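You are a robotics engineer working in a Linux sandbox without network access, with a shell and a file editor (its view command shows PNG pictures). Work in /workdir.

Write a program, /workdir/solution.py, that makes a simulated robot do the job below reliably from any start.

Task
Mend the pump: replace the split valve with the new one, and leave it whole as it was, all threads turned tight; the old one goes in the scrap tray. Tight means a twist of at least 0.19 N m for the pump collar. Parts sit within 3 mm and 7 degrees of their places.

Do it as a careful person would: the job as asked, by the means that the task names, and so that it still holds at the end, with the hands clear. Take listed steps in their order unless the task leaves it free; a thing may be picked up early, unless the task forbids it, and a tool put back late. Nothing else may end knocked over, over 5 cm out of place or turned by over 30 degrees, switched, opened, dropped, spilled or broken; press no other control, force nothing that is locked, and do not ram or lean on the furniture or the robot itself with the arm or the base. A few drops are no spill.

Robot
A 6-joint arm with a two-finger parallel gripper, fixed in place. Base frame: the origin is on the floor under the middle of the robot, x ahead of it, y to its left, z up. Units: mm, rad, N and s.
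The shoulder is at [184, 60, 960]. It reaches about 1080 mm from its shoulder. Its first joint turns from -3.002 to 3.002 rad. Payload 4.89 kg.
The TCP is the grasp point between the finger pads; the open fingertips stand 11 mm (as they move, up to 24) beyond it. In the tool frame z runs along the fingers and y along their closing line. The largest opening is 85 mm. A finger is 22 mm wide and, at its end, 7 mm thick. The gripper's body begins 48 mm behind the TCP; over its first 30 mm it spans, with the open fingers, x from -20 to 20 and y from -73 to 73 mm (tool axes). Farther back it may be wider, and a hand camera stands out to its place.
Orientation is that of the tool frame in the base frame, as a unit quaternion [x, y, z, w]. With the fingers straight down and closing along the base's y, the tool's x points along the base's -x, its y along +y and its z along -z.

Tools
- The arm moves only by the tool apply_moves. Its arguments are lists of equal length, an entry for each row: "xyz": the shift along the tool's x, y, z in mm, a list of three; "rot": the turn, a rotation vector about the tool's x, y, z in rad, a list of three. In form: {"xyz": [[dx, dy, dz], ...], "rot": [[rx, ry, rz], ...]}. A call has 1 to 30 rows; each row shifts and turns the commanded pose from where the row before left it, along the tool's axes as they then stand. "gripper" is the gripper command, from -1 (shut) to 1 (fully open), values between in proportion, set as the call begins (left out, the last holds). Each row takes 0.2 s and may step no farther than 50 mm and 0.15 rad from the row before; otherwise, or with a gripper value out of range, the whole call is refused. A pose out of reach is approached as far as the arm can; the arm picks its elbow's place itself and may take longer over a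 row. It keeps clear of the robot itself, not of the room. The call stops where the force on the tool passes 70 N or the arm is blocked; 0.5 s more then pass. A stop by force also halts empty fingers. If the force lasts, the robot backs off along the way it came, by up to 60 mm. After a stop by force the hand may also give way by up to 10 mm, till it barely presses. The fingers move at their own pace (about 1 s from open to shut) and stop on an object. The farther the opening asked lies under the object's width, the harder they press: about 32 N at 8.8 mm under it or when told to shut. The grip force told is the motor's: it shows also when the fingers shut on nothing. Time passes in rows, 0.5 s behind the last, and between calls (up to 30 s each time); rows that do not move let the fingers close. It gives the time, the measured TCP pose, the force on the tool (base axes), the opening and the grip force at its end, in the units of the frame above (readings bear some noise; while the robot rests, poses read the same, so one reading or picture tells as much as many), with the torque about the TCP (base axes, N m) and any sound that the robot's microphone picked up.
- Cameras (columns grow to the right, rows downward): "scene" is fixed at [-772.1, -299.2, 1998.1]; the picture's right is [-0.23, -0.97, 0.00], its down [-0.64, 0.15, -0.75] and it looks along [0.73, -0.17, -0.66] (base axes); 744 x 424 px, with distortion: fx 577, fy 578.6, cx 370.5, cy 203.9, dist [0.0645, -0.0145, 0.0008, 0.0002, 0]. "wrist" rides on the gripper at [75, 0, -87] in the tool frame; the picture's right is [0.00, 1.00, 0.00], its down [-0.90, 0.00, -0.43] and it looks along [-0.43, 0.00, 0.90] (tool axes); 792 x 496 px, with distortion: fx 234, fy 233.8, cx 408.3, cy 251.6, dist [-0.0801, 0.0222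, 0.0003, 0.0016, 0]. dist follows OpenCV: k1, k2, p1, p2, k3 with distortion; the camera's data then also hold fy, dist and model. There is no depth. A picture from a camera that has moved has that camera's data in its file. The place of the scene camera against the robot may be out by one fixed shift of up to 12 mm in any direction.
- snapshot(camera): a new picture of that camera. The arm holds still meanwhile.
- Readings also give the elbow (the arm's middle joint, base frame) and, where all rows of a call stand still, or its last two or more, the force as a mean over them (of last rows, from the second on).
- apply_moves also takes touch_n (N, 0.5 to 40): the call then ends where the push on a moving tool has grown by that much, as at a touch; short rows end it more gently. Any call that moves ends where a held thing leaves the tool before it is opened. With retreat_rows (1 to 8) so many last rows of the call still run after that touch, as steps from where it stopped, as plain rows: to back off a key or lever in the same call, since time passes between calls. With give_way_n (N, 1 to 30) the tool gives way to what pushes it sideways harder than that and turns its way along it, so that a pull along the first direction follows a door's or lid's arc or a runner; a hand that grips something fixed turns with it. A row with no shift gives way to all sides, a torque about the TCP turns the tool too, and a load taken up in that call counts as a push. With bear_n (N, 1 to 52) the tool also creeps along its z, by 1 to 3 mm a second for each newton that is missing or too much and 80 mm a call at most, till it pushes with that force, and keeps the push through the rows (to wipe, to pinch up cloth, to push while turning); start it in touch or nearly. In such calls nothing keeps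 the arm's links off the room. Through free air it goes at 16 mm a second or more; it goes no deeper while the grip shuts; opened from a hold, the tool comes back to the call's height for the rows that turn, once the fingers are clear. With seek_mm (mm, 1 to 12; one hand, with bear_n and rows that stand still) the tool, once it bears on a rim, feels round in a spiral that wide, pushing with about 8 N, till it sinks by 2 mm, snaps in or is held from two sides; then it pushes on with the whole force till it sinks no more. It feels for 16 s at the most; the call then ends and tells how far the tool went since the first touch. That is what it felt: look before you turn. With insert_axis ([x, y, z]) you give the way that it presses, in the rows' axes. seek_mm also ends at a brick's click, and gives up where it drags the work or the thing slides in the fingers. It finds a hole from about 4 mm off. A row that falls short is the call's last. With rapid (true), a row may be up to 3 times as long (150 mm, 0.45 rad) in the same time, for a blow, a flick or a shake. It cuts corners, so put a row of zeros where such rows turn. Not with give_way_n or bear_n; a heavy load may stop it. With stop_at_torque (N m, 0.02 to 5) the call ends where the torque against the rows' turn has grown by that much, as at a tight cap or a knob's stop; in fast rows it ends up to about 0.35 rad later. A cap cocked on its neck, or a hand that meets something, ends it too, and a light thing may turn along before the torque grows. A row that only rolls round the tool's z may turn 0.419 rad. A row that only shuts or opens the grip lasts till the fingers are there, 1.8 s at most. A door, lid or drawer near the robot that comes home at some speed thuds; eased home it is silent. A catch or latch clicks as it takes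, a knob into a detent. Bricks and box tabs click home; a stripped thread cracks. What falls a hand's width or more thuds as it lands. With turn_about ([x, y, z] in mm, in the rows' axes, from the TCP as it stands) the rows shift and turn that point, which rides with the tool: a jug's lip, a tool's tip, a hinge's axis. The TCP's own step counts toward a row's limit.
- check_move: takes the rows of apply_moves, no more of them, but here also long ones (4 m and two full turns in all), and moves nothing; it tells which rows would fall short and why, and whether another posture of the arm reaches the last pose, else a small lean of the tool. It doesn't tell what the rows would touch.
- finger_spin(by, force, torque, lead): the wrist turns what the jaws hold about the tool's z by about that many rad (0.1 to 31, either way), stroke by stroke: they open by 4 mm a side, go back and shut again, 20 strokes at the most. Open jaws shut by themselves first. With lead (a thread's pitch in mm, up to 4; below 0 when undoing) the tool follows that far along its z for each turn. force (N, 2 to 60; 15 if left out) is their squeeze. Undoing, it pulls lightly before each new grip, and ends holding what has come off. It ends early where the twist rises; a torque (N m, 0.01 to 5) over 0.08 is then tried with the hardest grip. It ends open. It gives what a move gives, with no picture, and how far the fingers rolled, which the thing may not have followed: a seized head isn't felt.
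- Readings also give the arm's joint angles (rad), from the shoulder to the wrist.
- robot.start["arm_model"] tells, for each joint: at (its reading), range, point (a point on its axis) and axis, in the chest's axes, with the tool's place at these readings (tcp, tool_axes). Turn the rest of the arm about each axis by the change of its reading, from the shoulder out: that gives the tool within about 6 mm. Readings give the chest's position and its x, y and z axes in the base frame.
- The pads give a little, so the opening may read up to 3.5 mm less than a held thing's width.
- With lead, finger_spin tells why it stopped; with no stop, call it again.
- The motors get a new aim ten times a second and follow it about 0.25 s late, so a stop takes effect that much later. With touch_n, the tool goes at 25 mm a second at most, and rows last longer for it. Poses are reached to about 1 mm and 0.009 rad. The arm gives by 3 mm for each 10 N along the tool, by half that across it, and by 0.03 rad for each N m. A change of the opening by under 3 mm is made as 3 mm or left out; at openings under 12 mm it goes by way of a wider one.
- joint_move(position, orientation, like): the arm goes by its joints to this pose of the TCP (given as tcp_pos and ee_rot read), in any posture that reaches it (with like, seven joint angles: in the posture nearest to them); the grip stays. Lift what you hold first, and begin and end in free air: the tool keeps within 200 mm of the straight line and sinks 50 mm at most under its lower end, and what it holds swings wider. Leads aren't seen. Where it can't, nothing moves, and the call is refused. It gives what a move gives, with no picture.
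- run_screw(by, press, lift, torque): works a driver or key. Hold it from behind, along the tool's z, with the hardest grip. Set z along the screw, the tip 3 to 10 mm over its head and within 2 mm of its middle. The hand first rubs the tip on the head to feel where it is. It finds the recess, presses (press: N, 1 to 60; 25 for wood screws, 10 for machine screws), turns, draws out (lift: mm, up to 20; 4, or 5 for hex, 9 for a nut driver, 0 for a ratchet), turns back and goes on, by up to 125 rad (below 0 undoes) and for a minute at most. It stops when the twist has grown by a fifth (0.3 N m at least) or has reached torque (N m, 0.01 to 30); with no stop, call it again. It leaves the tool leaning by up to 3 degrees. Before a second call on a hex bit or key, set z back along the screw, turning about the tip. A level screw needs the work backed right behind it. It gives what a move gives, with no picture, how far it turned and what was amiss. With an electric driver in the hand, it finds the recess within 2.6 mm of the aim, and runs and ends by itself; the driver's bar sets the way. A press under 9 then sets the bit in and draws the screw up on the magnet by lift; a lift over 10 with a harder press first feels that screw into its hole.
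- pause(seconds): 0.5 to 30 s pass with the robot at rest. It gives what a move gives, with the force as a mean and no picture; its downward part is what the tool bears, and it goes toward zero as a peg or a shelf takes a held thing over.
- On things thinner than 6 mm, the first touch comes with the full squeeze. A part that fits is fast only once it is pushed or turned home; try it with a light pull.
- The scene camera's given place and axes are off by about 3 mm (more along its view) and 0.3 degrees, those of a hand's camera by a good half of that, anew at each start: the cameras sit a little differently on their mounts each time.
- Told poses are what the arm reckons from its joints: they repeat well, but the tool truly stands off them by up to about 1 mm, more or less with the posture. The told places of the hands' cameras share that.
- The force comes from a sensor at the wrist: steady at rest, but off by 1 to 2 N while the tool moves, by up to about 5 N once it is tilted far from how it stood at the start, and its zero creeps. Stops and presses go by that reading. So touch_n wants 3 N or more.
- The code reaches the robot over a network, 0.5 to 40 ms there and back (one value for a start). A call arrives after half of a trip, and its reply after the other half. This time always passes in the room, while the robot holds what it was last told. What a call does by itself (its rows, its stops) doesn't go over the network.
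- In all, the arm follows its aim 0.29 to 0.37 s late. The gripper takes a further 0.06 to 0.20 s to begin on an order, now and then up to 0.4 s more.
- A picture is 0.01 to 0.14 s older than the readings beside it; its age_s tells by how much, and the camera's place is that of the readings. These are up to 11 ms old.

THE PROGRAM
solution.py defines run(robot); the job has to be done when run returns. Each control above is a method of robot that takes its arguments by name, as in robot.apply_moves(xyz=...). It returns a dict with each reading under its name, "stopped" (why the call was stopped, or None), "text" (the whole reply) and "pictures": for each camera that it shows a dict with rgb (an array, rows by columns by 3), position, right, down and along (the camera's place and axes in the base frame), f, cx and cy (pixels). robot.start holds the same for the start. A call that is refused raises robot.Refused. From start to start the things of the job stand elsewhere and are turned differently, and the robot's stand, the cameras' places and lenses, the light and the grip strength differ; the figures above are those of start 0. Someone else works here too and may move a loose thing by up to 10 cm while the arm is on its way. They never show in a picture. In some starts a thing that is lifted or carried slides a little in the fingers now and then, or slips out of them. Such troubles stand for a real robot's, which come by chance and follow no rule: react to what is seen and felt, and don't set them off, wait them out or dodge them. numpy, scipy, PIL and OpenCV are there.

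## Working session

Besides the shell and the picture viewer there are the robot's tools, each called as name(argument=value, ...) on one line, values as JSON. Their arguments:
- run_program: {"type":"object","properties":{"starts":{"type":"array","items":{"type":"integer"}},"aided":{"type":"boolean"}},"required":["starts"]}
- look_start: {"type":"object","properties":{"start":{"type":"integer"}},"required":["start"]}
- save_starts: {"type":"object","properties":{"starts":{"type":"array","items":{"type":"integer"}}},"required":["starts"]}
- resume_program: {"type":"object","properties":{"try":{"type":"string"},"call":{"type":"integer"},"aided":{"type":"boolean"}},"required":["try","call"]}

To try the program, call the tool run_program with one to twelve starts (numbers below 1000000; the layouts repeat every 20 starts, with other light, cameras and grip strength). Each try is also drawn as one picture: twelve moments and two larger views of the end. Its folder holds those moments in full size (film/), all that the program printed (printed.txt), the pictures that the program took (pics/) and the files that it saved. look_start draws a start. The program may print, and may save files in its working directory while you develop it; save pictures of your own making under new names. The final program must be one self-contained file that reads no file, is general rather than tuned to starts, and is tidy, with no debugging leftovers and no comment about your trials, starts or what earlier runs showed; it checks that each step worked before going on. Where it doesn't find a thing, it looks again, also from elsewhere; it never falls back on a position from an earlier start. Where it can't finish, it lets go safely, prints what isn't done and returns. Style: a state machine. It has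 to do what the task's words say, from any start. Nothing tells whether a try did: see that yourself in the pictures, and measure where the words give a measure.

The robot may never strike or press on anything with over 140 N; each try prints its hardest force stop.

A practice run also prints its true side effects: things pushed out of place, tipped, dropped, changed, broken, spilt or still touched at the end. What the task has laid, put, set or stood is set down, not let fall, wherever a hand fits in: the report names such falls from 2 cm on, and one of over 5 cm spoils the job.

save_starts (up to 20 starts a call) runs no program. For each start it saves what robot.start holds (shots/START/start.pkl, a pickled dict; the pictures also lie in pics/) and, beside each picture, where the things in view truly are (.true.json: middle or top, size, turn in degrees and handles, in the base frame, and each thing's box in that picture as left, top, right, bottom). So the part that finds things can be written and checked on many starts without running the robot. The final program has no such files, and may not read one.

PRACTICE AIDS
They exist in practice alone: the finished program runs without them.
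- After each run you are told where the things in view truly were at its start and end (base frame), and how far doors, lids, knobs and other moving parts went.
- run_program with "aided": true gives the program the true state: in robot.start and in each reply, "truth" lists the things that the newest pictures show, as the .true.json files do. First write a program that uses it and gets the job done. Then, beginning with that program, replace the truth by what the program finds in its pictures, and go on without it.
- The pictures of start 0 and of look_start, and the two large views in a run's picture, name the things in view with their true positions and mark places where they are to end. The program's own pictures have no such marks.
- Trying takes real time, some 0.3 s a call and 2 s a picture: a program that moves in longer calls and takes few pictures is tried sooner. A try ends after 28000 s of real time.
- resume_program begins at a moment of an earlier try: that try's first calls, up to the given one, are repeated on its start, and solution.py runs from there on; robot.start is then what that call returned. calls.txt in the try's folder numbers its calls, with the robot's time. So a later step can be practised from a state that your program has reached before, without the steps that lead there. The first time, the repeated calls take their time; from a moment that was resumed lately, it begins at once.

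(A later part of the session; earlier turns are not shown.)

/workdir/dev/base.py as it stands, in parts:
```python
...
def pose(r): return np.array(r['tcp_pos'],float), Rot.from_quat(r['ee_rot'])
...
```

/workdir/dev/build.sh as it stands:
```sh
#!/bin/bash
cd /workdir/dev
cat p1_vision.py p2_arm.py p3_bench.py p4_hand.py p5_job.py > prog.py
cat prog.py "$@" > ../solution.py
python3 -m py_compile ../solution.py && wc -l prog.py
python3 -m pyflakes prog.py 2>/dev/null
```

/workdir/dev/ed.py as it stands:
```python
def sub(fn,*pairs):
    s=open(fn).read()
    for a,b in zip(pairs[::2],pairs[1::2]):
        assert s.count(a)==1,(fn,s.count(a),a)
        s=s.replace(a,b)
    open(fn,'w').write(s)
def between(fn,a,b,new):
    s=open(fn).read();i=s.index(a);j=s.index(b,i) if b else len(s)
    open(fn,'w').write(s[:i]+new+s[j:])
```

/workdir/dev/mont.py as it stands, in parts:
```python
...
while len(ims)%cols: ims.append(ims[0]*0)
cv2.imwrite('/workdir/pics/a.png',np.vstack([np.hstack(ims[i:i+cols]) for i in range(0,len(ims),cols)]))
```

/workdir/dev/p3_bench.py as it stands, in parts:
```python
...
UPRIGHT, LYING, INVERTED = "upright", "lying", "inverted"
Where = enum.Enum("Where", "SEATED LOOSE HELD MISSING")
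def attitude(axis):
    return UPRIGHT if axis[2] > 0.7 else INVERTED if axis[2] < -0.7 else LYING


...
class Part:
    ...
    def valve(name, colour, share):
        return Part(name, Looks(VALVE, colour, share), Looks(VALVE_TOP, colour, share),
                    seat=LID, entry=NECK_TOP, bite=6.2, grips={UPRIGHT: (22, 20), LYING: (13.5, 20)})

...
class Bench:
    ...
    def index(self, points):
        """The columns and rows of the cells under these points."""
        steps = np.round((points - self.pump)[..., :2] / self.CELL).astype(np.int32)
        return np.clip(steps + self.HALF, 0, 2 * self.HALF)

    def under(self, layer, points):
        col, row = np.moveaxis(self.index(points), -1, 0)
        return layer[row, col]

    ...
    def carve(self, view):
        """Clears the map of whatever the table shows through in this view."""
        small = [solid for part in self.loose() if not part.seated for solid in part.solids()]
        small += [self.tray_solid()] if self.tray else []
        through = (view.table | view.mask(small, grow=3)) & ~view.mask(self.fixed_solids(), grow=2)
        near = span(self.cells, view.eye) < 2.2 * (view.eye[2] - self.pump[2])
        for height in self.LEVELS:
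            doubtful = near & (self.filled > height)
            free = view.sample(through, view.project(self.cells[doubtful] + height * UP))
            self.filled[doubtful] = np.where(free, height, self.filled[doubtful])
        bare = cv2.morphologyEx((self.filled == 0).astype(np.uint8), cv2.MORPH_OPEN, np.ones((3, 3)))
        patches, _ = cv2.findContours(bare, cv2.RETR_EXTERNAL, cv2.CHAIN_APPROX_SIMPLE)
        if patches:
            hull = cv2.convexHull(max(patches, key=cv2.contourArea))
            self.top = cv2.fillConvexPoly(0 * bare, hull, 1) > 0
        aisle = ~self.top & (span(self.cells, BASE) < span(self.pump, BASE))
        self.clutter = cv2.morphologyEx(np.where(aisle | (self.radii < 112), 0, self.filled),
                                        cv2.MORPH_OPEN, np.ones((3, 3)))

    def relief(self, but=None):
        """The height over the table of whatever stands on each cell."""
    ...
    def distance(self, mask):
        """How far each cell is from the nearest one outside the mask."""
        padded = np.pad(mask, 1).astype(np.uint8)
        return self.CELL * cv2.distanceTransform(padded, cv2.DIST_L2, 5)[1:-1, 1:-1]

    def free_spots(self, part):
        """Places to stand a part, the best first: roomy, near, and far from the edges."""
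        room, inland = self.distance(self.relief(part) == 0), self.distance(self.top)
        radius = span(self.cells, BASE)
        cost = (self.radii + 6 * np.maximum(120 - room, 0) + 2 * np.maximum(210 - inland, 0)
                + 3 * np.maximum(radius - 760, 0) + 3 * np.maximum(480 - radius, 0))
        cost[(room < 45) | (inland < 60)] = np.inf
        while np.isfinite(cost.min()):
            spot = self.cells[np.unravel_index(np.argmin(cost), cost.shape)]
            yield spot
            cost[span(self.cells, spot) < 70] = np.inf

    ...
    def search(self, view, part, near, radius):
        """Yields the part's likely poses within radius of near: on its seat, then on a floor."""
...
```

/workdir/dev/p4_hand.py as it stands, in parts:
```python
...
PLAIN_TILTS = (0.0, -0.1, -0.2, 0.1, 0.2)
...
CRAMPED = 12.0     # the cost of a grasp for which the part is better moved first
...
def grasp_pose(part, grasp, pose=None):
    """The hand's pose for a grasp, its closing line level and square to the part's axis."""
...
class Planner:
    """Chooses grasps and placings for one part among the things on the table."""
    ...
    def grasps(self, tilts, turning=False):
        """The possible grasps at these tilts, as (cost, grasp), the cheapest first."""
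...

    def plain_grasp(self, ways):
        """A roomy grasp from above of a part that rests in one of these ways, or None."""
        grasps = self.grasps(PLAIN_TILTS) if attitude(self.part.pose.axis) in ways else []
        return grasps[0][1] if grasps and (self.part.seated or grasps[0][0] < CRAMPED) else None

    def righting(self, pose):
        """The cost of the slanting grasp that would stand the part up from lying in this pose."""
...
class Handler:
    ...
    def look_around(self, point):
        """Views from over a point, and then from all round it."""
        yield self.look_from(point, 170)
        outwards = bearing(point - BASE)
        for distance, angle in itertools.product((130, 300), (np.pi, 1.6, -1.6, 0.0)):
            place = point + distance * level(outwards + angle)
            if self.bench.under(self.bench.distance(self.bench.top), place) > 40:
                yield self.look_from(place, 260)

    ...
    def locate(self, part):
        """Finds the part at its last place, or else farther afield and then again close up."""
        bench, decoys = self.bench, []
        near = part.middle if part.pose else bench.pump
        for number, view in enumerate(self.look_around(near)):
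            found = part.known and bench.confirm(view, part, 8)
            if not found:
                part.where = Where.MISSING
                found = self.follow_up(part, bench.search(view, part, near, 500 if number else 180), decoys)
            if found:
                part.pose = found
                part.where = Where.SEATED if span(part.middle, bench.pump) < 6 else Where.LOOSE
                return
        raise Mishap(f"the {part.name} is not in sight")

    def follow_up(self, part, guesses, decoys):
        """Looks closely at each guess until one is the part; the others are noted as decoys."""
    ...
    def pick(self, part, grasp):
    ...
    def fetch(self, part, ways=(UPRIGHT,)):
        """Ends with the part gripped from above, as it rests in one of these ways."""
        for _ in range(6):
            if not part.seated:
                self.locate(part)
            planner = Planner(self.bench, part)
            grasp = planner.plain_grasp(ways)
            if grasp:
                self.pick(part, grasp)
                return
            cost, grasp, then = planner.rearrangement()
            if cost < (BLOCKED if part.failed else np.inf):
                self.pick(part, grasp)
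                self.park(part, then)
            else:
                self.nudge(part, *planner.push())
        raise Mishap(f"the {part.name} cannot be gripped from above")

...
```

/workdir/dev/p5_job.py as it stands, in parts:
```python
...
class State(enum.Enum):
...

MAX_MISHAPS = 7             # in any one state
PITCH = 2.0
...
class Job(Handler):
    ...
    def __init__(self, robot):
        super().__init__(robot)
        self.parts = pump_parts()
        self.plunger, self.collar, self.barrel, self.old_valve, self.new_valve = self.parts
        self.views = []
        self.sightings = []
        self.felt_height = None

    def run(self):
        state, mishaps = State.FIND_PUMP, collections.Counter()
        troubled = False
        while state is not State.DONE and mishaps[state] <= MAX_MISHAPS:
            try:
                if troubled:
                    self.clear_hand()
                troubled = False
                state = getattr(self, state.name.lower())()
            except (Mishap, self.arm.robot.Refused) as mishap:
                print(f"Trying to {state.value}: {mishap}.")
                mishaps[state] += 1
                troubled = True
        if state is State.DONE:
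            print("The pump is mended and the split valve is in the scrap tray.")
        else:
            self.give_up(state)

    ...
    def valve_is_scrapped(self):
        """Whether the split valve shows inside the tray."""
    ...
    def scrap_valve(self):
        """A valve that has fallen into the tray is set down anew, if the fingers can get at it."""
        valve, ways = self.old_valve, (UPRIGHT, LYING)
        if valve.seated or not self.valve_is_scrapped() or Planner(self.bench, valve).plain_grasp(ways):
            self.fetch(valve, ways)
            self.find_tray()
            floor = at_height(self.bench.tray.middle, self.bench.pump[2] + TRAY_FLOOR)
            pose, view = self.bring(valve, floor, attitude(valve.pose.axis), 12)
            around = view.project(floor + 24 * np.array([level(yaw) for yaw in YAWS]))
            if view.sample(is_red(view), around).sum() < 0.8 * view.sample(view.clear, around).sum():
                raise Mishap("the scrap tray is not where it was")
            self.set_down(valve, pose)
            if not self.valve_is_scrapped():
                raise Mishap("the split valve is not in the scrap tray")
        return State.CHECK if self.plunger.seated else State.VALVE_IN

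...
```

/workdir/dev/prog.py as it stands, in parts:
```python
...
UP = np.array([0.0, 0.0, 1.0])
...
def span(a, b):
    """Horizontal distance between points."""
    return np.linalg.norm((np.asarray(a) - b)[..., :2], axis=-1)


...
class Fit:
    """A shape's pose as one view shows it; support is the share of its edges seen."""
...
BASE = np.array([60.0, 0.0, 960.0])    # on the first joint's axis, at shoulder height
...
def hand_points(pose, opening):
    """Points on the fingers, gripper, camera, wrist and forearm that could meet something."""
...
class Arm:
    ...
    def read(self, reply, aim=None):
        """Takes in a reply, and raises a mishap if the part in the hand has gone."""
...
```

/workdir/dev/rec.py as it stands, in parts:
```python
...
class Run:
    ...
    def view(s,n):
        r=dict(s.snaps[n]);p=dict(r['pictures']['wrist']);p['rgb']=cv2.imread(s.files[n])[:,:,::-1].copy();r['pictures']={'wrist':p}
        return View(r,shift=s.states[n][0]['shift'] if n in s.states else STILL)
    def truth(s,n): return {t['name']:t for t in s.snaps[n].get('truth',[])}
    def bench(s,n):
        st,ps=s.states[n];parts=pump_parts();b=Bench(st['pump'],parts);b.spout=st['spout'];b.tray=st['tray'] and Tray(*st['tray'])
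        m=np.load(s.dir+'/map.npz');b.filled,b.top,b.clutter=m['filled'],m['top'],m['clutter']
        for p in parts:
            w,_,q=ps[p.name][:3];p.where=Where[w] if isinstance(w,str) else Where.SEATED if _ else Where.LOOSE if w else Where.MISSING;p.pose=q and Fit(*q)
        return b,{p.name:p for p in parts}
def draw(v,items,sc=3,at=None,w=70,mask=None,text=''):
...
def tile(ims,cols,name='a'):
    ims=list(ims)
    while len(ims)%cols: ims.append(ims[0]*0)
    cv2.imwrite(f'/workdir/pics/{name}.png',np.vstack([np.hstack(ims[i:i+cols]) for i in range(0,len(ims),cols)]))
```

run_program(starts=[21,34,38,26,29,23,32,30], aided=true)

```text
start 21: the program ran to its end; ended at 771 s after 335 calls; force stops 0; side effects: none; picture: runs/020_start21/film.png
truly, at the start (base frame, mm): new valve middle [632.0, -470.0, 757.0], turned -155.0 degrees; pump barrel middle [570.0, -595.0, 869.0], turned 180.0 degrees; pump plunger middle [570.0, -595.0, 904.0], turned 180.0 degrees; pump collar middle [570.0, -595.0, 838.0], turned 180.0 degrees; plunger top middle [570.0, -595.0, 939.0], turned 180.0 degrees
truly, at the end (base frame, mm): pump barrel middle [570.0, -595.0, 869.0], turned 173.0 degrees; pump plunger middle [570.0, -595.0, 904.0], turned 136.0 degrees; pump collar middle [570.0, -595.0, 838.0], turned 180.0 degrees; plunger top middle [570.0, -595.0, 939.0], turned 136.0 degrees; split valve middle [398.0, -701.0, 761.0], turned -135.0 degrees; spump scrap top [399.0, -704.0, 744.0], turned -171.0 degrees; scrap tray middle [399.0, -704.0, 755.0], turned -171.0 degrees; plunger rest middle [840.0, -665.0, 754.0], turned 180.0 degrees; sauce pump leaflet middle [772.0, -882.0, 873.0], turned 177.0 degrees
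Trying to take the plunger out: the plunger slipped out of the fingers.
Trying to put the split valve in the scrap tray: the split valve slipped out of the fingers.
Trying to put the split valve in the scrap tray: something is in the hand's way.
Trying to fit the new valve: the new valve slipped out of the fingers.
The pump is mended and the split valve is in the scrap tray.
calls 335 clock 770.9

start 34: the program ran to its end; ended at 634 s after 257 calls; force stops 0; side effects: none; picture: runs/020_start34/film.png
truly, at the start (base frame, mm): new valve middle [535.0, 475.0, 757.0], turned 179.0 degrees; pump barrel middle [645.0, 570.0, 869.0], turned -90.0 degrees; pump plunger middle [645.0, 570.0, 904.0], turned -90.0 degrees; pump collar middle [645.0, 570.0, 838.0], turned -90.0 degrees; plunger top middle [645.0, 570.0, 939.0], turned -90.0 degrees; spump scrap top [756.0, 317.0, 744.0], turned -53.0 degrees
truly, at the end (base frame, mm): pump barrel middle [645.0, 570.0, 869.0], turned -91.0 degrees; pump plunger middle [646.0, 569.0, 904.0], turned 20.0 degrees; pump collar middle [645.0, 570.0, 838.0], turned -101.0 degrees; plunger top middle [646.0, 569.0, 939.0], turned 20.0 degrees; split valve middle [755.0, 314.0, 761.0], turned -90.0 degrees; spump scrap top [756.0, 317.0, 744.0], turned -53.0 degrees; plunger rest middle [715.0, 840.0, 754.0], turned -90.0 degrees; scrap tray middle [756.0, 317.0, 755.0], turned -53.0 degrees
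Trying to fit the new valve: the new valve slipped out of the fingers.
Trying to put the plunger back: the plunger slipped out of the fingers.
The pump is mended and the split valve is in the scrap tray.
calls 257 clock 634.0

start 38: the program ran to its end; ended at 1503 s after 894 calls; force stops 0; side effects: none; picture: runs/020_start38/film.png
truly, at the start (base frame, mm): new valve middle [511.0, -476.0, 757.0], turned -1.0 degrees; pump barrel middle [520.0, -595.0, 869.0], turned 180.0 degrees; pump plunger middle [520.0, -595.0, 904.0], turned 180.0 degrees; pump collar middle [520.0, -595.0, 838.0], turned 180.0 degrees; plunger top middle [520.0, -595.0, 939.0], turned 180.0 degrees; spump scrap top [304.0, -665.0, 744.0], turned 150.0 degrees
truly, at the end (base frame, mm): new valve middle [175.0, -516.0, 757.0], turned 180.0 degrees; pump barrel middle [360.0, -568.0, 772.0], turned -168.0 degrees; pump plunger middle [327.0, -488.0, 773.0], turned 165.0 degrees; pump collar middle [680.0, -441.0, 749.0], turned -161.0 degrees; plunger top middle [327.0, -488.0, 808.0], turned 165.0 degrees; split valve middle [303.0, -662.0, 761.0], turned 122.0 degrees; scrap tray middle [304.0, -665.0, 755.0], turned 150.0 degrees
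Trying to fit the new valve: the new valve slipped out of the fingers.
Trying to fit the new valve: the new valve cannot be gripped from above.
Trying to fit the new valve: the new valve cannot be gripped from above.
Trying to fit the new valve: the new valve cannot be gripped from above.
Trying to fit the new valve: the new valve cannot be gripped from above.
Trying to fit the new valve: the new valve cannot be gripped from above.
Trying to fit the new valve: the new valve cannot be gripped from above.
Trying to fit the new valve: the new valve cannot be gripped from above.
Not done: fit the new valve; put the barrel back; put the collar back; tighten the collar; put the plunger back; check the finished work.
calls 894 clock 1503.1

start 26: the program ran to its end; ended at 747 s after 327 calls; force stops 0; side effects: none; picture: runs/020_start26/film.png
truly, at the start (base frame, mm): new valve middle [549.0, 546.0, 757.0], turned -101.0 degrees; pump barrel middle [545.0, 370.0, 869.0], turned -90.0 degrees; pump plunger middle [545.0, 370.0, 904.0], turned -90.0 degrees; pump collar middle [545.0, 370.0, 838.0], turned -90.0 degrees; plunger top middle [545.0, 370.0, 939.0], turned -90.0 degrees; spump scrap top [650.0, 30.0, 744.0], turned -59.0 degrees; scrap tray middle [650.0, 30.0, 755.0], turned -59.0 degrees
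truly, at the end (base frame, mm): pump barrel middle [545.0, 370.0, 869.0], turned -90.0 degrees; pump plunger middle [544.0, 370.0, 904.0], turned 169.0 degrees; pump collar middle [545.0, 370.0, 838.0], turned 74.0 degrees; plunger top middle [544.0, 370.0, 939.0], turned 169.0 degrees; split valve middle [648.0, 29.0, 754.0], turned -135.0 degrees; spump scrap top [650.0, 30.0, 744.0], turned -59.0 degrees; plunger rest middle [615.0, 640.0, 754.0], turned -90.0 degrees
Trying to unscrew the collar: the collar slipped out of the fingers.
Trying to put the split valve in the scrap tray: the split valve slipped out of the fingers.
Trying to put the plunger back: the plunger slipped out of the fingers.
The pump is mended and the split valve is in the scrap tray.
calls 327 clock 746.7

start 29: the program ran to its end; ended at 607 s after 245 calls; force stops 0; side effects: none; picture: runs/020_start29/film.png
truly, at the start (base frame, mm): new valve middle [582.0, -372.0, 757.0], turned -95.0 degrees; pump barrel middle [520.0, -545.0, 869.0], turned 180.0 degrees; pump plunger middle [520.0, -545.0, 904.0], turned 180.0 degrees; pump collar middle [520.0, -545.0, 838.0], turned 180.0 degrees; plunger top middle [520.0, -545.0, 939.0], turned 180.0 degrees; spump scrap top [306.0, -493.0, 744.0], turned 151.0 degrees; scrap tray middle [306.0, -493.0, 755.0], turned 151.0 degrees
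truly, at the end (base frame, mm): pump barrel middle [521.0, -545.0, 869.0], turned 178.0 degrees; pump plunger middle [520.0, -545.0, 904.0], turned -180.0 degrees; pump collar middle [520.0, -545.0, 838.0], turned -145.0 degrees; plunger top middle [520.0, -545.0, 939.0], turned -180.0 degrees; split valve middle [307.0, -488.0, 761.0], turned 135.0 degrees; spump scrap top [306.0, -493.0, 744.0], turned 151.0 degrees; scrap tray middle [306.0, -493.0, 755.0], turned 151.0 degrees; plunger rest middle [790.0, -615.0, 754.0], turned 180.0 degrees; sauce pump leaflet middle [779.0, -801.0, 873.0], turned 167.0 degrees
Trying to fit the new valve: the new valve slipped out of the fingers.
Trying to put the collar back: the collar slipped out of the fingers.
The pump is mended and the split valve is in the scrap tray.
calls 245 clock 607.1

start 23: the program ran to its end; ended at 1024 s after 456 calls; force stops 0; side effects: spump worn was dropped, not set down; picture: runs/020_start23/film.png
truly, at the start (base frame, mm): new valve middle [761.0, -377.0, 757.0], turned -8.0 degrees; pump barrel middle [647.0, -407.0, 869.0], turned -135.0 degrees; pump plunger middle [647.0, -407.0, 904.0], turned -135.0 degrees; pump collar middle [647.0, -407.0, 838.0], turned -135.0 degrees; plunger top middle [647.0, -407.0, 939.0], turned -135.0 degrees; spump scrap top [562.0, -726.0, 744.0], turned -105.0 degrees
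truly, at the end (base frame, mm): pump barrel middle [647.0, -407.0, 869.0], turned -178.0 degrees; pump plunger middle [647.0, -407.0, 904.0], turned -2.0 degrees; pump collar middle [647.0, -407.0, 838.0], turned 89.0 degrees; plunger top middle [647.0, -407.0, 939.0], turned -2.0 degrees; split valve middle [588.0, -714.0, 754.0], turned 134.0 degrees; spump scrap top [562.0, -726.0, 744.0], turned -105.0 degrees; plunger rest middle [887.0, -265.0, 754.0], turned -135.0 degrees; scrap tray middle [562.0, -726.0, 755.0], turned -105.0 degrees
Trying to take the plunger out: the plunger slipped out of the fingers.
Trying to put the split valve in the scrap tray: the split valve slipped out of the fingers.
Trying to put the barrel back: the barrel is not where it was.
Trying to put the collar back: the collar slipped out of the fingers.
Trying to put the collar back: the collar slipped out of the fingers.
Trying to put the collar back: the collar slipped out of the fingers.
Trying to put the collar back: something is in the way of the collar.
The pump is mended and the split valve is in the scrap tray.
calls 456 clock 1023.7

start 32: the program ran to its end; ended at 1176 s after 422 calls; force stops 0; side effects: spump barrel on the floor; picture: runs/020_start32/film.png
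truly, at the start (base frame, mm): new valve middle [371.0, 543.0, 757.0], turned 125.0 degrees; pump barrel middle [530.0, 545.0, 869.0], turned 0.0 degrees; pump plunger middle [530.0, 545.0, 904.0], turned 0.0 degrees; pump collar middle [530.0, 545.0, 838.0], turned 0.0 degrees; plunger top middle [530.0, 545.0, 939.0], turned 0.0 degrees; spump scrap top [727.0, 519.0, 744.0], turned 15.0 degrees
truly, at the end (base frame, mm): new valve middle [371.0, 543.0, 757.0], turned 125.0 degrees; pump barrel middle [456.0, 517.0, 17.0], turned -41.0 degrees; pump plunger middle [258.0, 469.0, 773.0], turned 0.0 degrees; pump collar middle [365.0, 646.0, 749.0], turned 76.0 degrees; plunger top middle [258.0, 469.0, 808.0], turned 0.0 degrees; split valve middle [530.0, 545.0, 842.0], turned 0.0 degrees; spump scrap top [727.0, 519.0, 744.0], turned 15.0 degrees; scrap tray middle [727.0, 519.0, 755.0], turned 15.0 degrees; sauce pump leaflet middle [327.0, 819.0, 873.0], turned 6.0 degrees
Trying to unscrew the collar: the collar slipped out of the fingers.
Trying to unscrew the collar: the collar is not in sight.
Trying to unscrew the collar: the collar is not in sight.
Trying to unscrew the collar: the collar is not in sight.
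Trying to unscrew the collar: the collar is not in sight.
Trying to unscrew the collar: the collar slipped out of the fingers.
Trying to unscrew the collar: the collar slipped out of the fingers.
Trying to lift the barrel off: the barrel slipped out of the fingers.
Trying to lift the barrel off: the barrel is not in sight.
Trying to lift the barrel off: the barrel is not in sight.
Trying to lift the barrel off: the barrel is not in sight.
Trying to lift the barrel off: the barrel is not in sight.
Trying to lift the barrel off: the barrel is not in sight.
Trying to lift the barrel off: the barrel is not in sight.
Trying to lift the barrel off: the barrel is not in sight.
Not done: lift the barrel off; put the split valve in the scrap tray; fit the new valve; put the barrel back; put the collar back; tighten the collar; put the plunger back; check the finished work.
calls 422 clock 1176.1

start 30: the program ran to its end; ended at 519 s after 194 calls; force stops 0; side effects: none; picture: runs/020_start30/film.png
truly, at the start (base frame, mm): new valve middle [661.0, -622.0, 757.0], turned -40.0 degrees; pump barrel middle [520.0, -495.0, 869.0], turned 180.0 degrees; pump plunger middle [520.0, -495.0, 904.0], turned 180.0 degrees; pump collar middle [520.0, -495.0, 838.0], turned 180.0 degrees; plunger top middle [520.0, -495.0, 939.0], turned 180.0 degrees; spump scrap top [260.0, -579.0, 744.0], turned 150.0 degrees
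truly, at the end (base frame, mm): pump barrel middle [520.0, -496.0, 869.0], turned -177.0 degrees; pump plunger middle [520.0, -496.0, 904.0], turned -179.0 degrees; pump collar middle [520.0, -495.0, 838.0], turned 130.0 degrees; plunger top middle [520.0, -496.0, 939.0], turned -179.0 degrees; split valve middle [259.0, -575.0, 761.0], turned 135.0 degrees; spump scrap top [260.0, -579.0, 744.0], turned 150.0 degrees; plunger rest middle [790.0, -565.0, 754.0], turned 180.0 degrees; scrap tray middle [260.0, -579.0, 755.0], turned 150.0 degrees
Trying to put the collar back: the collar is not where it was.
The pump is mended and the split valve is in the scrap tray.
calls 194 clock 518.5
```

```bash
cd /workdir/dev; for s in 38 23 32 21; do echo == $s; grep -E '^(M|V rearr)|seek|passed its' ../runs/020_start$s/log.txt | cut -c1-110 | awk '!seen[substr($0,1,34)]++' | head -22; done; grep -A14 'M BARREL_OFF.*slipped' ../runs/020_start32/log.txt | head -0; grep -B7 'M BARREL_OFF.*slipped' ../runs/020_start32/log.txt | cut -c1-200
```

```text
== 38
M DROP new valve (518.7 -561.6 894.0)
M VALVE_IN @102 the new valve slipped out of the fingers
V rearrange 9.2 0.2 lying 2.3s
V rearrange 2.0 -0.61 upright 2.2s
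V rearrange 8.2 0.5 upright 0.5s
V rearrange 8.2 0.5 upright 0.4s
M VALVE_IN @221 the new valve cannot be gripped from above
V rearrange 8.2 0.5 upright 0.6s
V rearrange 8.0 0.5 upright 0.5s
M VALVE_IN @332 the new valve cannot be gripped from above
M VALVE_IN @443 the new valve cannot be gripped from above
M VALVE_IN @554 the new valve cannot be gripped from above
M VALVE_IN @667 the new valve cannot be gripped from above
M VALVE_IN @781 the new valve cannot be gripped from above
M VALVE_IN @892 the new valve cannot be gripped from above
== 23
M DROP plunger (506.0 -528.0 1002.9)
M PLUNGER_OUT @27 the plunger slipped out of the fingers
V rearrange 1.6 0.78 upright 2.2s
M DROP split valve (642.1 -473.7 908.7)
M SCRAP_VALVE @109 the split valve slipped out of the fingers
M BARREL_ON @139 the barrel is not where it was
M DROP collar (658.2 -393.6 947.7)
M COLLAR_ON @180 the collar slipped out of the fingers
V rearrange 2.4 -0.78 upright 2.1s
M COLLAR_ON @220 the collar slipped out of the fingers
V rearrange 3.3 -0.78 lying 1.0s
V rearrange 1.8 -0.78 upright 2.2s
M COLLAR_ON @277 the collar slipped out of the fingers
V rearrange inf None None 0.0s
V rearr push (899 -475 774) (917 -407 774) 0.3s
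V rearrange 104.2 0.5 lying 0.6s
M COLLAR_ON @318 something is in the way of the collar
V rearrange 96.8 -0.61 upright 1.1s
V rearr push (950 -366 774) (900 -416 774) 0.3s
V rearrange 6.4 -0.2 inverted 0.9s
V rearrange 3.2 -0.61 lying 1.0s
V rearrange 1.9 -0.78 upright 2.3s
== 32
M DROP collar (465.3 592.1 947.0)
M COLLAR_OFF @45 the collar slipped out of the fingers
M COLLAR_OFF @72 the collar is not in sight
M COLLAR_OFF @99 the collar is not in sight
M COLLAR_OFF @126 the collar is not in sight
M COLLAR_OFF @156 the collar is not in sight
V rearrange 8.3 -0.1 lying 2.1s
M COLLAR_OFF @182 the collar slipped out of the fingers
V rearrange 3.6 -0.61 lying 0.9s
V rearrange 2.4 -0.78 upright 2.4s
M COLLAR_OFF @223 the collar slipped out of the fingers
M DROP barrel (474.8 493.2 933.8)
M BARREL_OFF @262 the barrel slipped out of the fingers
M BARREL_OFF @286 the barrel is not in sight
M BARREL_OFF @309 the barrel is not in sight
M BARREL_OFF @330 the barrel is not in sight
M BARREL_OFF @353 the barrel is not in sight
M BARREL_OFF @376 the barrel is not in sight
M BARREL_OFF @399 the barrel is not in sight
M BARREL_OFF @422 the barrel is not in sight
== 21
M DROP plunger (456.6 -575.6 997.2)
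M PLUNGER_OUT @27 the plunger slipped out of the fingers
M DROP split valve (425.6 -688.6 909.7)
M SCRAP_VALVE @93 the split valve slipped out of the fingers
V rearrange 61.0 -0.61 upright 2.4s
M SCRAP_VALVE @120 something is in the hand's way
V rearrange 61.3 0.78 upright 2.2s
V rearr push (490 -521 775) (455 -582 775) 0.4s
V rearrange 59.4 -0.78 upright 2.2s
M DROP new valve (613.3 -513.5 893.6)
M VALVE_IN @208 the new valve slipped out of the fingers
V rearrange 1.6 0.78 upright 2.1s
 253 t557 apply 8 {'bear_n': 8, 'seek_mm': 3} (571.1 -596.1 865.2) j0.01 F(-0 0 1) Tz0.00 op18.2 38.7 the tool
 257 t628 apply 8 {'touch_n': 20} (528.7 545.1 928.3) j-0.11 F(0 -0 -2) Tz0.00 op28.9 36.7
 258 t629 apply 2  (528.5 545.2 933.5) j-0.11 F(0 -1 -2) Tz-0.01 op28.9 36.9
 259 t630 apply 3  (515.6 532.3 933.7) j-0.10 F(0 -0 -1) Tz0.02 op28.9 36.9
 260 t632 apply 4 {'gripper': 0.04} (474.8 493.2 933.8) j-0.04 F(1 -0 -0) Tz0.00 op44.5 0.0 heard: thud
M DROP barrel (474.8 493.2 933.8)
 261 t633 apply 1 {'gripper': -1.0} (475.8 492.8 933.7) j-0.04 F(1 -0 -0) Tz0.01 op0.0 25.5 heard: thud, thud
 262 t635 apply 1 {'gripper': 0.22} (475.8 492.8 933.7) j-0.04 F(0 -0 -0) Tz0.01 op52.0 0.1
M BARREL_OFF @262 the barrel slipped out of the fingers
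```

```bash
cd /workdir/dev; grep -B9 'M COLLAR_ON @220' ../runs/020_start23/log.txt | cut -c1-150; grep -B6 'M COLLAR_ON @277' ../runs/020_start23/log.txt | cut -c1-150;  grep -B7 -E 'M COLLAR_OFF @(182|223)' ../runs/020_start32/log.txt | cut -c1-150; grep -E '^V .*collar' ../runs/020_start32/log.txt | head -7 | cut -c1-150
cat > t2.py <<'EOF'
from rec import *
R=Run('020_start38'); n=min(k for k in R.states if k>221); b,P=R.bench(n); p=P['new valve']; pl=Planner(b,p)
rel=b.relief(p); im=cv2.applyColorMap(np.uint8(np.clip(rel,0,255)),cv2.COLORMAP_JET); im[~b.top]//=2
im=cv2.resize(im,None,fx=1.65,fy=1.65,interpolation=cv2.INTER_NEAREST)[:496,:496]
c,g=pl.grasps(PLAIN_TILTS)[0]; pts=hand_points(grasp_pose(p,g),p.opening)
for q in b.index(pts): cv2.circle(im,tuple((q*1.65).astype(int).tolist()),0,(255,255,255))
R2=Run('020_start32'); n2=min(k for k in R2.states if k>45); t=R2.truth(n2).get('pump collar'); print(n2,t,c)
sc=cv2.imread(R.dir+'/pics/000_scene.png')[:,150:650]; sc=cv2.copyMakeBorder(sc,0,72,0,0,0)
cv2.imwrite('/workdir/pics/a.png',np.hstack([im[::-1],sc,draw(R2.view(n2),[],sc=2,at=t['centre'],w=124)]))
EOF
python3 t2.py
```

```text
 212 t476 apply 4  (750.4 -212.4 800.8) j0.05 F(-1 -0 1) Tz-0.01 op65.1 0.0
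V confirm @213 collar OK (750.9 -212.6 739.0) ax(0.00 -0.00 1.00) sc2.03 su0.89 col0.96 err(-0.1 -0.6 -0.5) truetilt 0 0.1s
 214 t477 apply 2  (751.0 -213.1 800.8) j0.04 F(0 -0 0) Tz-0.02 op65.1 0.0
 215 t479 apply 8 {'touch_n': 6} (751.3 -212.9 767.0) j0.04 F(-0 -0 0) Tz0.00 op65.1 0.0
V confirm @216 collar OK (751.0 -212.6 739.0) ax(0.00 -0.00 1.00) sc1.86 su0.90 col1.00 err(-0.0 -0.7 -0.5) truetilt 0 0.1s
 217 t482 apply 1 {'gripper': -1.0} (751.4 -212.9 767.2) j0.04 F(-0 -0 0) Tz-0.01 op50.8 42.7
 218 t483 apply 4 {'touch_n': 20} (751.1 -212.9 779.4) j0.04 F(-0 -0 -1) Tz-0.02 op50.8 42.1
 219 t486 apply 9  (751.2 -212.7 946.2) j0.04 F(-0 -0 -1) Tz-0.04 op28.4 1.1 heard: thud stopped in row 9: the held thing left the tool; the commanded
 220 t487 apply 1 {'gripper': 0.53} (751.2 -212.8 946.2) j0.04 F(0 -0 -1) Tz-0.04 op64.8 0.1
M COLLAR_ON @220 the collar slipped out of the fingers
V confirm @272 collar OK (751.7 -212.6 739.0) ax(0.00 -0.00 1.00) sc1.85 su0.90 col1.00 err(0.7 -0.6 -0.5) truetilt 0 0.1s
 273 t573 apply 1 {'gripper': -1.0} (751.9 -212.9 767.6) j0.04 F(-0 -0 1) Tz0.01 op50.8 43.0
 274 t574 apply 4 {'touch_n': 20} (751.7 -212.6 779.1) j0.04 F(-0 -0 -0) Tz0.00 op50.8 42.2
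 275 t577 apply 9  (751.9 -212.9 947.6) j0.04 F(-0 -0 -1) Tz-0.03 op50.8 41.9
 276 t579 apply 14  (683.4 -356.7 947.2) j-0.00 F(-0 0 -0) Tz-0.01 op12.4 1.0 heard: thud stopped in row 10: the held thing left the tool; the command
 277 t581 apply 1 {'gripper': 0.53} (683.3 -356.8 947.4) j-0.00 F(-0 -0 -0) Tz0.00 op65.1 0.0
M COLLAR_ON @277 the collar slipped out of the fingers
 176 t481 apply 2  (14.2 644.4 773.9) j-0.33 F(0 -1 0) Tz0.05 op64.7 0.1
 177 t482 apply 1 {'gripper': -1.0} (14.1 644.3 774.0) j-0.33 F(0 -1 0) Tz0.05 op51.2 35.6
 178 t484 apply 4 {'touch_n': 20} (13.8 644.1 785.9) j-0.33 F(0 -1 -0) Tz0.00 op51.2 35.6
 179 t486 apply 6  (14.5 643.3 871.9) j-0.33 F(-0 -0 -0) Tz-0.01 op51.2 36.2
 180 t492 apply 30  (359.8 406.3 870.4) j2.52 F(0 -0 0) Tz0.01 op50.7 34.0
 181 t494 apply 3  (372.3 384.2 870.5) j2.73 F(0 -0 0) Tz0.00 op31.7 1.3 heard: thud stopped in row 3: the held thing left the tool; the commanded pos
 182 t495 apply 1 {'gripper': 0.53} (372.4 384.2 870.5) j2.73 F(0 -1 0) Tz0.00 op64.7 0.1
M COLLAR_OFF @182 the collar slipped out of the fingers
--
V confirm @217 collar OK (379.6 394.5 765.6) ax(-0.33 -0.94 0.00) sc2.84 su1.00 col0.54 err(-0.5 0.5 -0.4) truetilt 90 0.2s
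 218 t560 apply 2  (371.5 370.7 777.2) j-0.80 F(0 0 0) Tz0.06 op65.3 0.0
 219 t562 apply 1 {'gripper': -1.0} (371.4 370.6 777.3) j-0.80 F(0 0 0) Tz0.05 op51.2 35.7
 220 t563 apply 4 {'touch_n': 20} (371.4 370.6 789.0) j-0.80 F(0 0 -0) Tz0.07 op51.2 36.5
 221 t565 apply 2  (371.9 370.9 801.6) j-0.80 F(1 0 -0) Tz0.09 op51.2 36.5
 222 t568 apply 20  (382.1 385.3 802.0) j0.01 F(-0 -1 1) Tz-0.07 op14.0 1.1 stopped in row 16: the held thing left the tool; the commanded pose is now
 223 t570 apply 1 {'gripper': 0.53} (382.1 385.4 802.0) j0.01 F(-0 -0 1) Tz-0.06 op64.7 0.2
M COLLAR_OFF @223 the collar slipped out of the fingers
V search @49 collar NO (520.1 547.4 862.6) ax(-0.74 0.67 0.00) sc0.77 su0.57 col0.47 err(498.1 -87.2 96.6) truetilt 90 2.0s
V search @52 collar NO (875.0 330.8 765.6) ax(-0.22 -0.97 0.00) sc2.02 su0.78 col0.01 err(857.8 -319.5 -0.4) truetilt 90 2.4s
V search @55 collar OK (690.6 570.6 765.6) ax(-0.09 1.00 0.00) sc1.16 su0.82 col0.43 err(674.8 -61.0 -0.4) truetilt 90 1.4s
V search @58 collar NO (708.1 549.8 769.6) ax(-0.26 0.97 0.00) sc1.29 su0.64 col0.02 err(690.7 -82.0 3.6) truetilt 90 3.0s
V search @58 collar OK (690.7 570.5 765.6) ax(-0.10 1.00 0.00) sc1.15 su0.81 col0.43 err(674.7 -61.0 -0.4) truetilt 90 0.0s
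V search @58 collar OK (688.9 590.9 765.6) ax(-0.02 -1.00 0.00) sc1.16 su0.80 col0.46 err(673.7 -59.6 -0.4) truetilt 90 0.0s
V search @58 collar OK (690.3 590.9 765.6) ax(-0.00 -1.00 0.00) sc1.14 su0.80 col0.45 err(675.3 -59.6 -0.4) truetilt 90 0.0s
49 {'name': 'pump collar', 'centre': [15.0, 641.0, 766.0], 'size': [52.0, 52.0, 19.0], 'yaw': 10.0, 'tilt': 90, 'foot_top_z': [730.0, 802.0]} 49.62549385729379
```

View /workdir/pics/a.png

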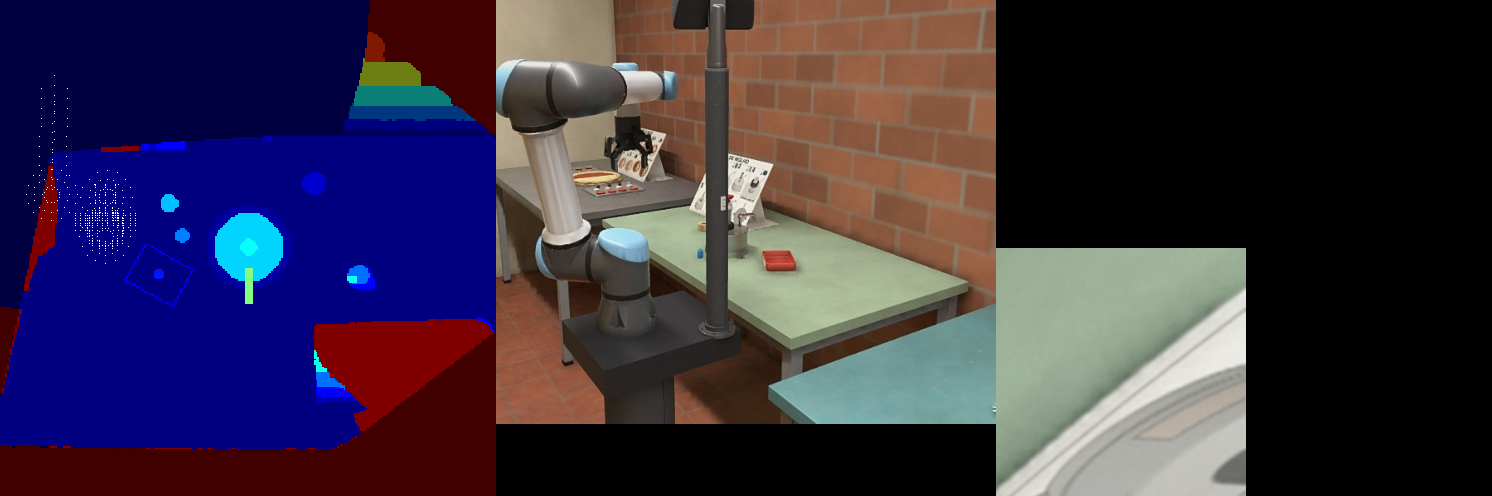

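```bash
cd /workdir/dev; cat > t3.py <<'EOF'
import glob,re,sys
for d in sorted(glob.glob('/workdir/runs/0*_start*')):
    if int(d.split('/')[-1][:3])<int(sys.argv[1]): continue
    try: L=open(d+'/log.txt').read().split('\n')
    except Exception: continue
    ev=[];drop=False
    for i,l in enumerate(L):
        if l.startswith('M DROP'): drop=True
        if 'slipped out' in l:
            if not drop:
                prev=[x for x in L[max(0,i-4):i] if 'left the tool' in x]
                ev.append('SLIP '+re.search(r'the (.*) slipped',l)[1]+' '+l.split()[1][-3:]+(' '+re.search(r'apply (\d+)',prev[0])[1]+'/'+re.search(r'row (\d+)',prev[0])[1] if prev else ''))
            drop=False
        m=re.match(r'V grip @\d+ (.*) was \(.*?\) d \((.*?)\) dtilt \((.*?)\)',l)
        if m and any(float(x) for x in m[2].split()): ev.append(f'slide {m[1]} {m[2]} {m[3]}d')
    if ev: print(d.split('/')[-1],'; '.join(ev))
EOF
python3 t3.py 14
```

```text
014_start0 slide plunger -0.1 -0.0 -0.2 -0.0d; slide collar -0.8 0.0 0.2 -0.9d; slide barrel -0.1 0.0 -0.3 -0.1d; slide split valve -0.2 0.0 -0.3 -0.6d; slide new valve 0.2 0.0 -0.0 -0.5d; slide barrel 0.0 -0.0 -0.1 -0.3d
014_start13 slide plunger -0.6 0.0 -1.2 -0.1d; SLIP collar OFF 9/9
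014_start3 slide plunger -0.6 0.0 -0.6 -0.0d; slide collar -1.5 0.0 -0.7 0.9d; SLIP barrel OFF 8/8
015_start0 slide plunger 0.1 0.0 0.0 0.0d; slide collar -0.7 0.0 -0.1 0.0d; slide barrel 0.3 -0.0 -0.3 -0.1d; slide split valve -0.5 0.0 -0.6 -0.8d; slide new valve 0.1 0.0 0.1 0.2d; slide barrel 0.6 -0.0 0.3 -0.5d; slide collar 0.1 0.0 -0.0 0.5d
015_start13 slide plunger -0.0 -0.0 -0.4 -0.3d; slide collar -0.1 0.0 -0.0 0.9d; SLIP barrel OFF 11/6; slide barrel -0.1 -0.0 -0.6 -0.0d
015_start3 slide plunger -0.1 0.0 -0.3 -0.1d; slide collar -0.1 0.0 0.1 0.9d; slide barrel 0.2 0.0 -0.3 -0.6d; slide split valve -0.4 0.0 -0.5 -0.7d
015_start6 slide plunger 0.2 0.0 -0.2 -0.3d; slide collar 1.3 0.0 1.1 0.0d; slide barrel 0.7 0.0 -0.5 -0.7d; slide split valve 0.3 0.0 -0.2 -1.7d; slide new valve 0.9 0.0 -0.1 -2.5d; slide barrel 0.5 0.0 0.0 -0.8d; slide collar -0.4 -0.0 -0.3 0.9d
016_start0 slide plunger 0.1 0.0 0.0 0.0d; slide collar -1.0 -0.0 0.2 0.9d; slide barrel 0.2 -0.0 -0.0 -0.1d; slide split valve -0.1 0.0 -0.3 -0.8d
016_start12 slide plunger -0.2 0.0 -0.4 -0.3d; slide collar -0.1 0.0 1.1 0.0d; SLIP barrel OFF 14/8; slide barrel 1.2 0.0 -1.1 -0.8d; slide split valve -3.3 -0.0 2.5 9.1d; slide new valve 0.3 0.0 -0.2 -1.1d; slide barrel 2.0 0.0 -1.0 -1.1d; slide collar -0.1 0.0 0.0 0.9d; slide plunger 0.5 0.0 -0.1 -0.3d
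016_start13 slide plunger -0.1 0.0 -0.2 -0.1d; slide collar -0.6 0.0 -0.1 0.8d; slide barrel 0.2 0.0 -0.2 -0.6d; slide split valve -0.1 0.0 -1.1 -1.7d; slide new valve 0.6 0.0 0.1 -1.7d; slide barrel 0.6 -0.0 -0.3 -0.7d; slide collar -0.2 -0.0 -0.3 1.4d; slide plunger 0.4 0.0 -0.3 -0.2d
016_start2 slide plunger 0.5 0.0 0.1 -0.1d; slide collar -0.1 0.0 0.1 0.4d; slide barrel 0.3 0.0 -0.1 -0.4d; slide split valve -0.4 -0.0 -1.0 -1.2d; slide new valve 0.5 0.0 -0.2 -1.7d; SLIP barrel _ON 7/5; slide barrel 0.9 -0.0 0.3 -0.5d; slide collar -0.5 0.0 -0.7 1.4d; slide plunger 0.6 0.0 -0.1 -0.5d
016_start3 slide plunger -0.3 0.0 -0.3 -0.2d; slide collar 0.0 -0.0 0.3 0.0d; slide barrel 0.2 0.0 0.1 -0.4d; slide split valve -0.3 -0.0 -0.4 -0.8d; slide new valve 0.7 -0.0 -0.0 -1.5d; SLIP barrel _ON 7/5; slide barrel 6.1 0.0 2.0 1.2d; slide barrel 0.5 0.0 -0.0 -0.4d; slide collar -0.3 0.0 -0.0 0.9d; slide plunger 0.8 -0.0 -0.2 -0.7d
016_start4 slide plunger 0.2 0.0 -0.1 -0.1d; slide collar -0.9 -0.0 -0.9 0.0d; SLIP barrel OFF 7/4; slide barrel 0.0 0.0 -0.2 -0.3d; slide split valve -0.5 -0.0 -0.9 -2.3d; slide new valve 0.1 -0.0 -0.7 -1.8d; slide barrel 0.2 0.0 -0.0 -0.3d; slide collar -0.4 0.0 -0.7 0.5d; slide plunger 0.2 0.0 -0.1 -0.3d
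017_start10 SLIP barrel OFF 14/11
017_start9 SLIP barrel OFF 25/11; slide barrel 2.3 0.0 -1.5 -2.6d
018_start7 slide split valve 1.4 0.0 -5.3 1.9d
019_start1 slide barrel 1.2 0.0 8.9 0.1d; SLIP barrel _ON 7/7; slide barrel 1.7 -0.0 2.7 -0.2d; slide plunger 2.6 0.0 -0.1 -0.1d
019_start17 SLIP split valve LVE 6/6; slide collar 0.3 0.0 -5.1 1.1d
019_start3 slide plunger -1.7 0.0 2.1 -0.3d
019_start6 slide plunger 4.3 0.0 8.3 -5.8d; slide plunger -2.4 0.0 1.4 1.0d
020_start23 SLIP collar _ON 9/9; SLIP collar _ON 14/10
020_start26 slide plunger -1.8 0.0 3.1 -0.0d
020_start32 SLIP collar OFF 3/3; SLIP collar OFF 20/16
020_start38 slide collar 0.9 -0.0 2.6 1.8d
```

```bash
cd /workdir/dev; cat > t2.py <<'EOF'
from rec import *
import sys
ims=[]
for run in ['020_start32','020_start34','020_start30','020_start26','020_start23','018_start11','018_start15','018_start7']:
    R=Run(run); n=min(k for k in R.states if R.states[k][0]['tray'] and R.states[k][1]['new valve'][0]=='LOOSE'); b,P=R.bench(n)
    spots=[]
    for name in ('plunger','collar','barrel'):
        p=P[name]; s=next(b.free_spots(p)); p.pose=Fit(s,UP); p.where=Where.LOOSE; spots.append((round(float(b.under(b.distance(b.top),s))),round(float(span(s,b.pump)))))
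    rel=b.relief(); im=cv2.applyColorMap(np.uint8(np.clip(rel*1.5+20,0,255)),cv2.COLORMAP_JET); im[~b.top]//=3
    q=b.index(b.pump+0.5*(BASE-b.pump)); cv2.line(im,(150,150),tuple(q.tolist()),(255,255,255))
    im=np.ascontiguousarray(im[::-1]); cv2.putText(im,run,(3,12),0,0.45,(255,255,255)); ims.append(im)
    print(run,'pump inland',round(float(b.under(b.distance(b.top),b.pump))),'r',round(float(span(b.pump,BASE))),spots)
tile(ims,4)
EOF
python3 t2.py
```

```text
020_start32 pump inland 236 r 720 [(160, 282), (228, 192), (76, 223)]
020_start34 pump inland 232 r 816 [(152, 234), (208, 357), (232, 172)]
020_start30 pump inland 232 r 676 [(308, 212), (152, 223), (124, 224)]
020_start26 pump inland 232 r 610 [(316, 222), (208, 213), (232, 362)]
020_start23 pump inland 230 r 715 [(207, 222), (162, 222), (244, 359)]
018_start11 pump inland 232 r 642 [(224, 220), (180, 211), (304, 201)]
018_start15 pump inland 236 r 676 [(316, 222), (288, 341), (168, 221)]
018_start7 pump inland 236 r 746 [(208, 222), (216, 360), (184, 437)]
```

View /workdir/pics/a.png

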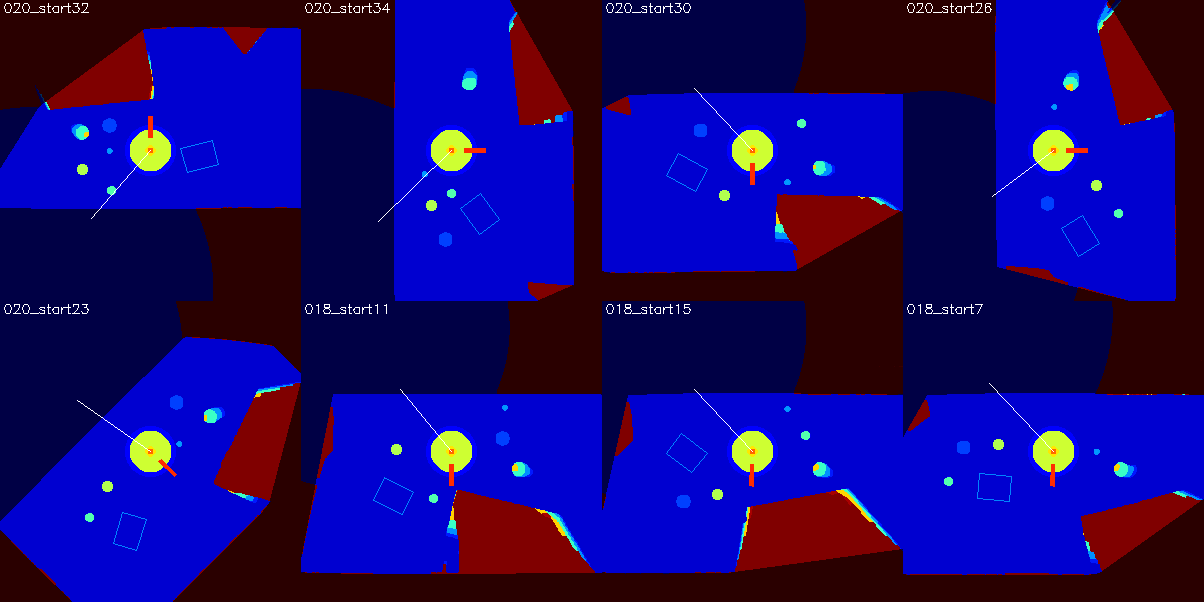

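```bash
cd /workdir/dev; cat > e11.py <<'EOF'
from ed import *
sub('p3_bench.py',
'''        cost = (self.radii + 6 * np.maximum(120 - room, 0) + 2 * np.maximum(210 - inland, 0)
                + 3 * np.maximum(radius - 760, 0) + 3 * np.maximum(480 - radius, 0))''',
'''        cost = (self.radii + 7 * np.maximum(105 - room, 0) + 4 * np.maximum(220 - inland, 0)
                + 3 * np.maximum(radius - 790, 0) + 3 * np.maximum(480 - radius, 0))''',
'''        aisle = ~self.top & (span(self.cells, BASE) < span(self.pump, BASE))''',
'''        aisle = (self.distance(self.top) < 60) & (span(self.cells, BASE) < span(self.pump, BASE))''')
sub('p4_hand.py','''    def plain_grasp(self, ways):
        """A roomy grasp from above of a part that rests in one of these ways, or None."""
        grasps = self.grasps(PLAIN_TILTS) if attitude(self.part.pose.axis) in ways else []
        return grasps[0][1] if grasps and (self.part.seated or grasps[0][0] < CRAMPED) else None

''','','''            grasp = planner.plain_grasp(ways)
            if grasp:
                self.pick(part, grasp)
''','''            plain = planner.grasps(PLAIN_TILTS) if attitude(part.pose.axis) in ways else []
            if plain and (part.seated or plain[0][0] < CRAMPED):
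                self.pick(part, plain[0][1])
''')
sub('p5_job.py','''        self.felt_height = None

    def run(self):
        state, mishaps = State.FIND_PUMP, collections.Counter()
        troubled = False
        while state is not State.DONE and mishaps[state] <= MAX_MISHAPS:''','''        self.felt_height = None
        self.mishaps = collections.Counter()

    def run(self):
        state, troubled = State.FIND_PUMP, False
        while state is not State.DONE and self.mishaps[state] <= MAX_MISHAPS:''',
'                mishaps[state] += 1','                self.mishaps[state] += 1',
'''        valve, ways = self.old_valve, (UPRIGHT, LYING)
        if valve.seated or not self.valve_is_scrapped() or Planner(self.bench, valve).plain_grasp(ways):
            self.fetch(valve, ways)''','''        valve = self.old_valve
        if self.mishaps[State.SCRAP_VALVE] < 4 or not self.valve_is_scrapped():
            self.fetch(valve, (UPRIGHT, LYING))''')
EOF
python3 e11.py; ./build.sh harness.py; python3 t2.py
```

```text
1587 prog.py
020_start32 pump inland 236 r 720 [(228, 192), (176, 271), (244, 162)]
020_start34 pump inland 232 r 816 [(220, 348), (216, 177), (292, 156)]
020_start30 pump inland 232 r 676 [(312, 209), (224, 365), (220, 188)]
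020_start26 pump inland 232 r 610 [(328, 207), (228, 208), (252, 238)]
020_start23 pump inland 230 r 715 [(224, 209), (219, 190), (238, 337)]
018_start11 pump inland 232 r 642 [(232, 208), (220, 188), (304, 201)]
018_start15 pump inland 236 r 676 [(328, 207), (300, 318), (222, 188)]
018_start7 pump inland 236 r 746 [(224, 208), (220, 336), (348, 176)]
```

```bash
cd /workdir/dev; cat > e12.py <<'EOF'
from ed import *
sub('p4_hand.py','itertools.product((130, 300), (np.pi, 1.6, -1.6, 0.0))','itertools.product((130, 300, 460), (np.pi, 2.2, -2.2, 1.1, -1.1))',
'''                found = self.follow_up(part, bench.search(view, part, near, 500 if number else 180), decoys)''',
'''                guesses = bench.search(view, part, near, 700 if number else 180)
                found = self.follow_up(part, guesses, decoys)''')
sub('p5_job.py','MAX_MISHAPS = 7             # in any one state','MAX_ATTEMPTS = 9            # at any one state',
'self.mishaps = collections.Counter()','self.attempts = collections.Counter()',
'''self.mishaps[state] <= MAX_MISHAPS:
''','''self.attempts[state] < MAX_ATTEMPTS:
            self.attempts[state] += 1
''','                self.mishaps[state] += 1\n','',
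'self.mishaps[State.SCRAP_VALVE] < 4','self.attempts[State.SCRAP_VALVE] < 5')
EOF
python3 e12.py; ./build.sh harness.py
```

```text
1588 prog.py
```

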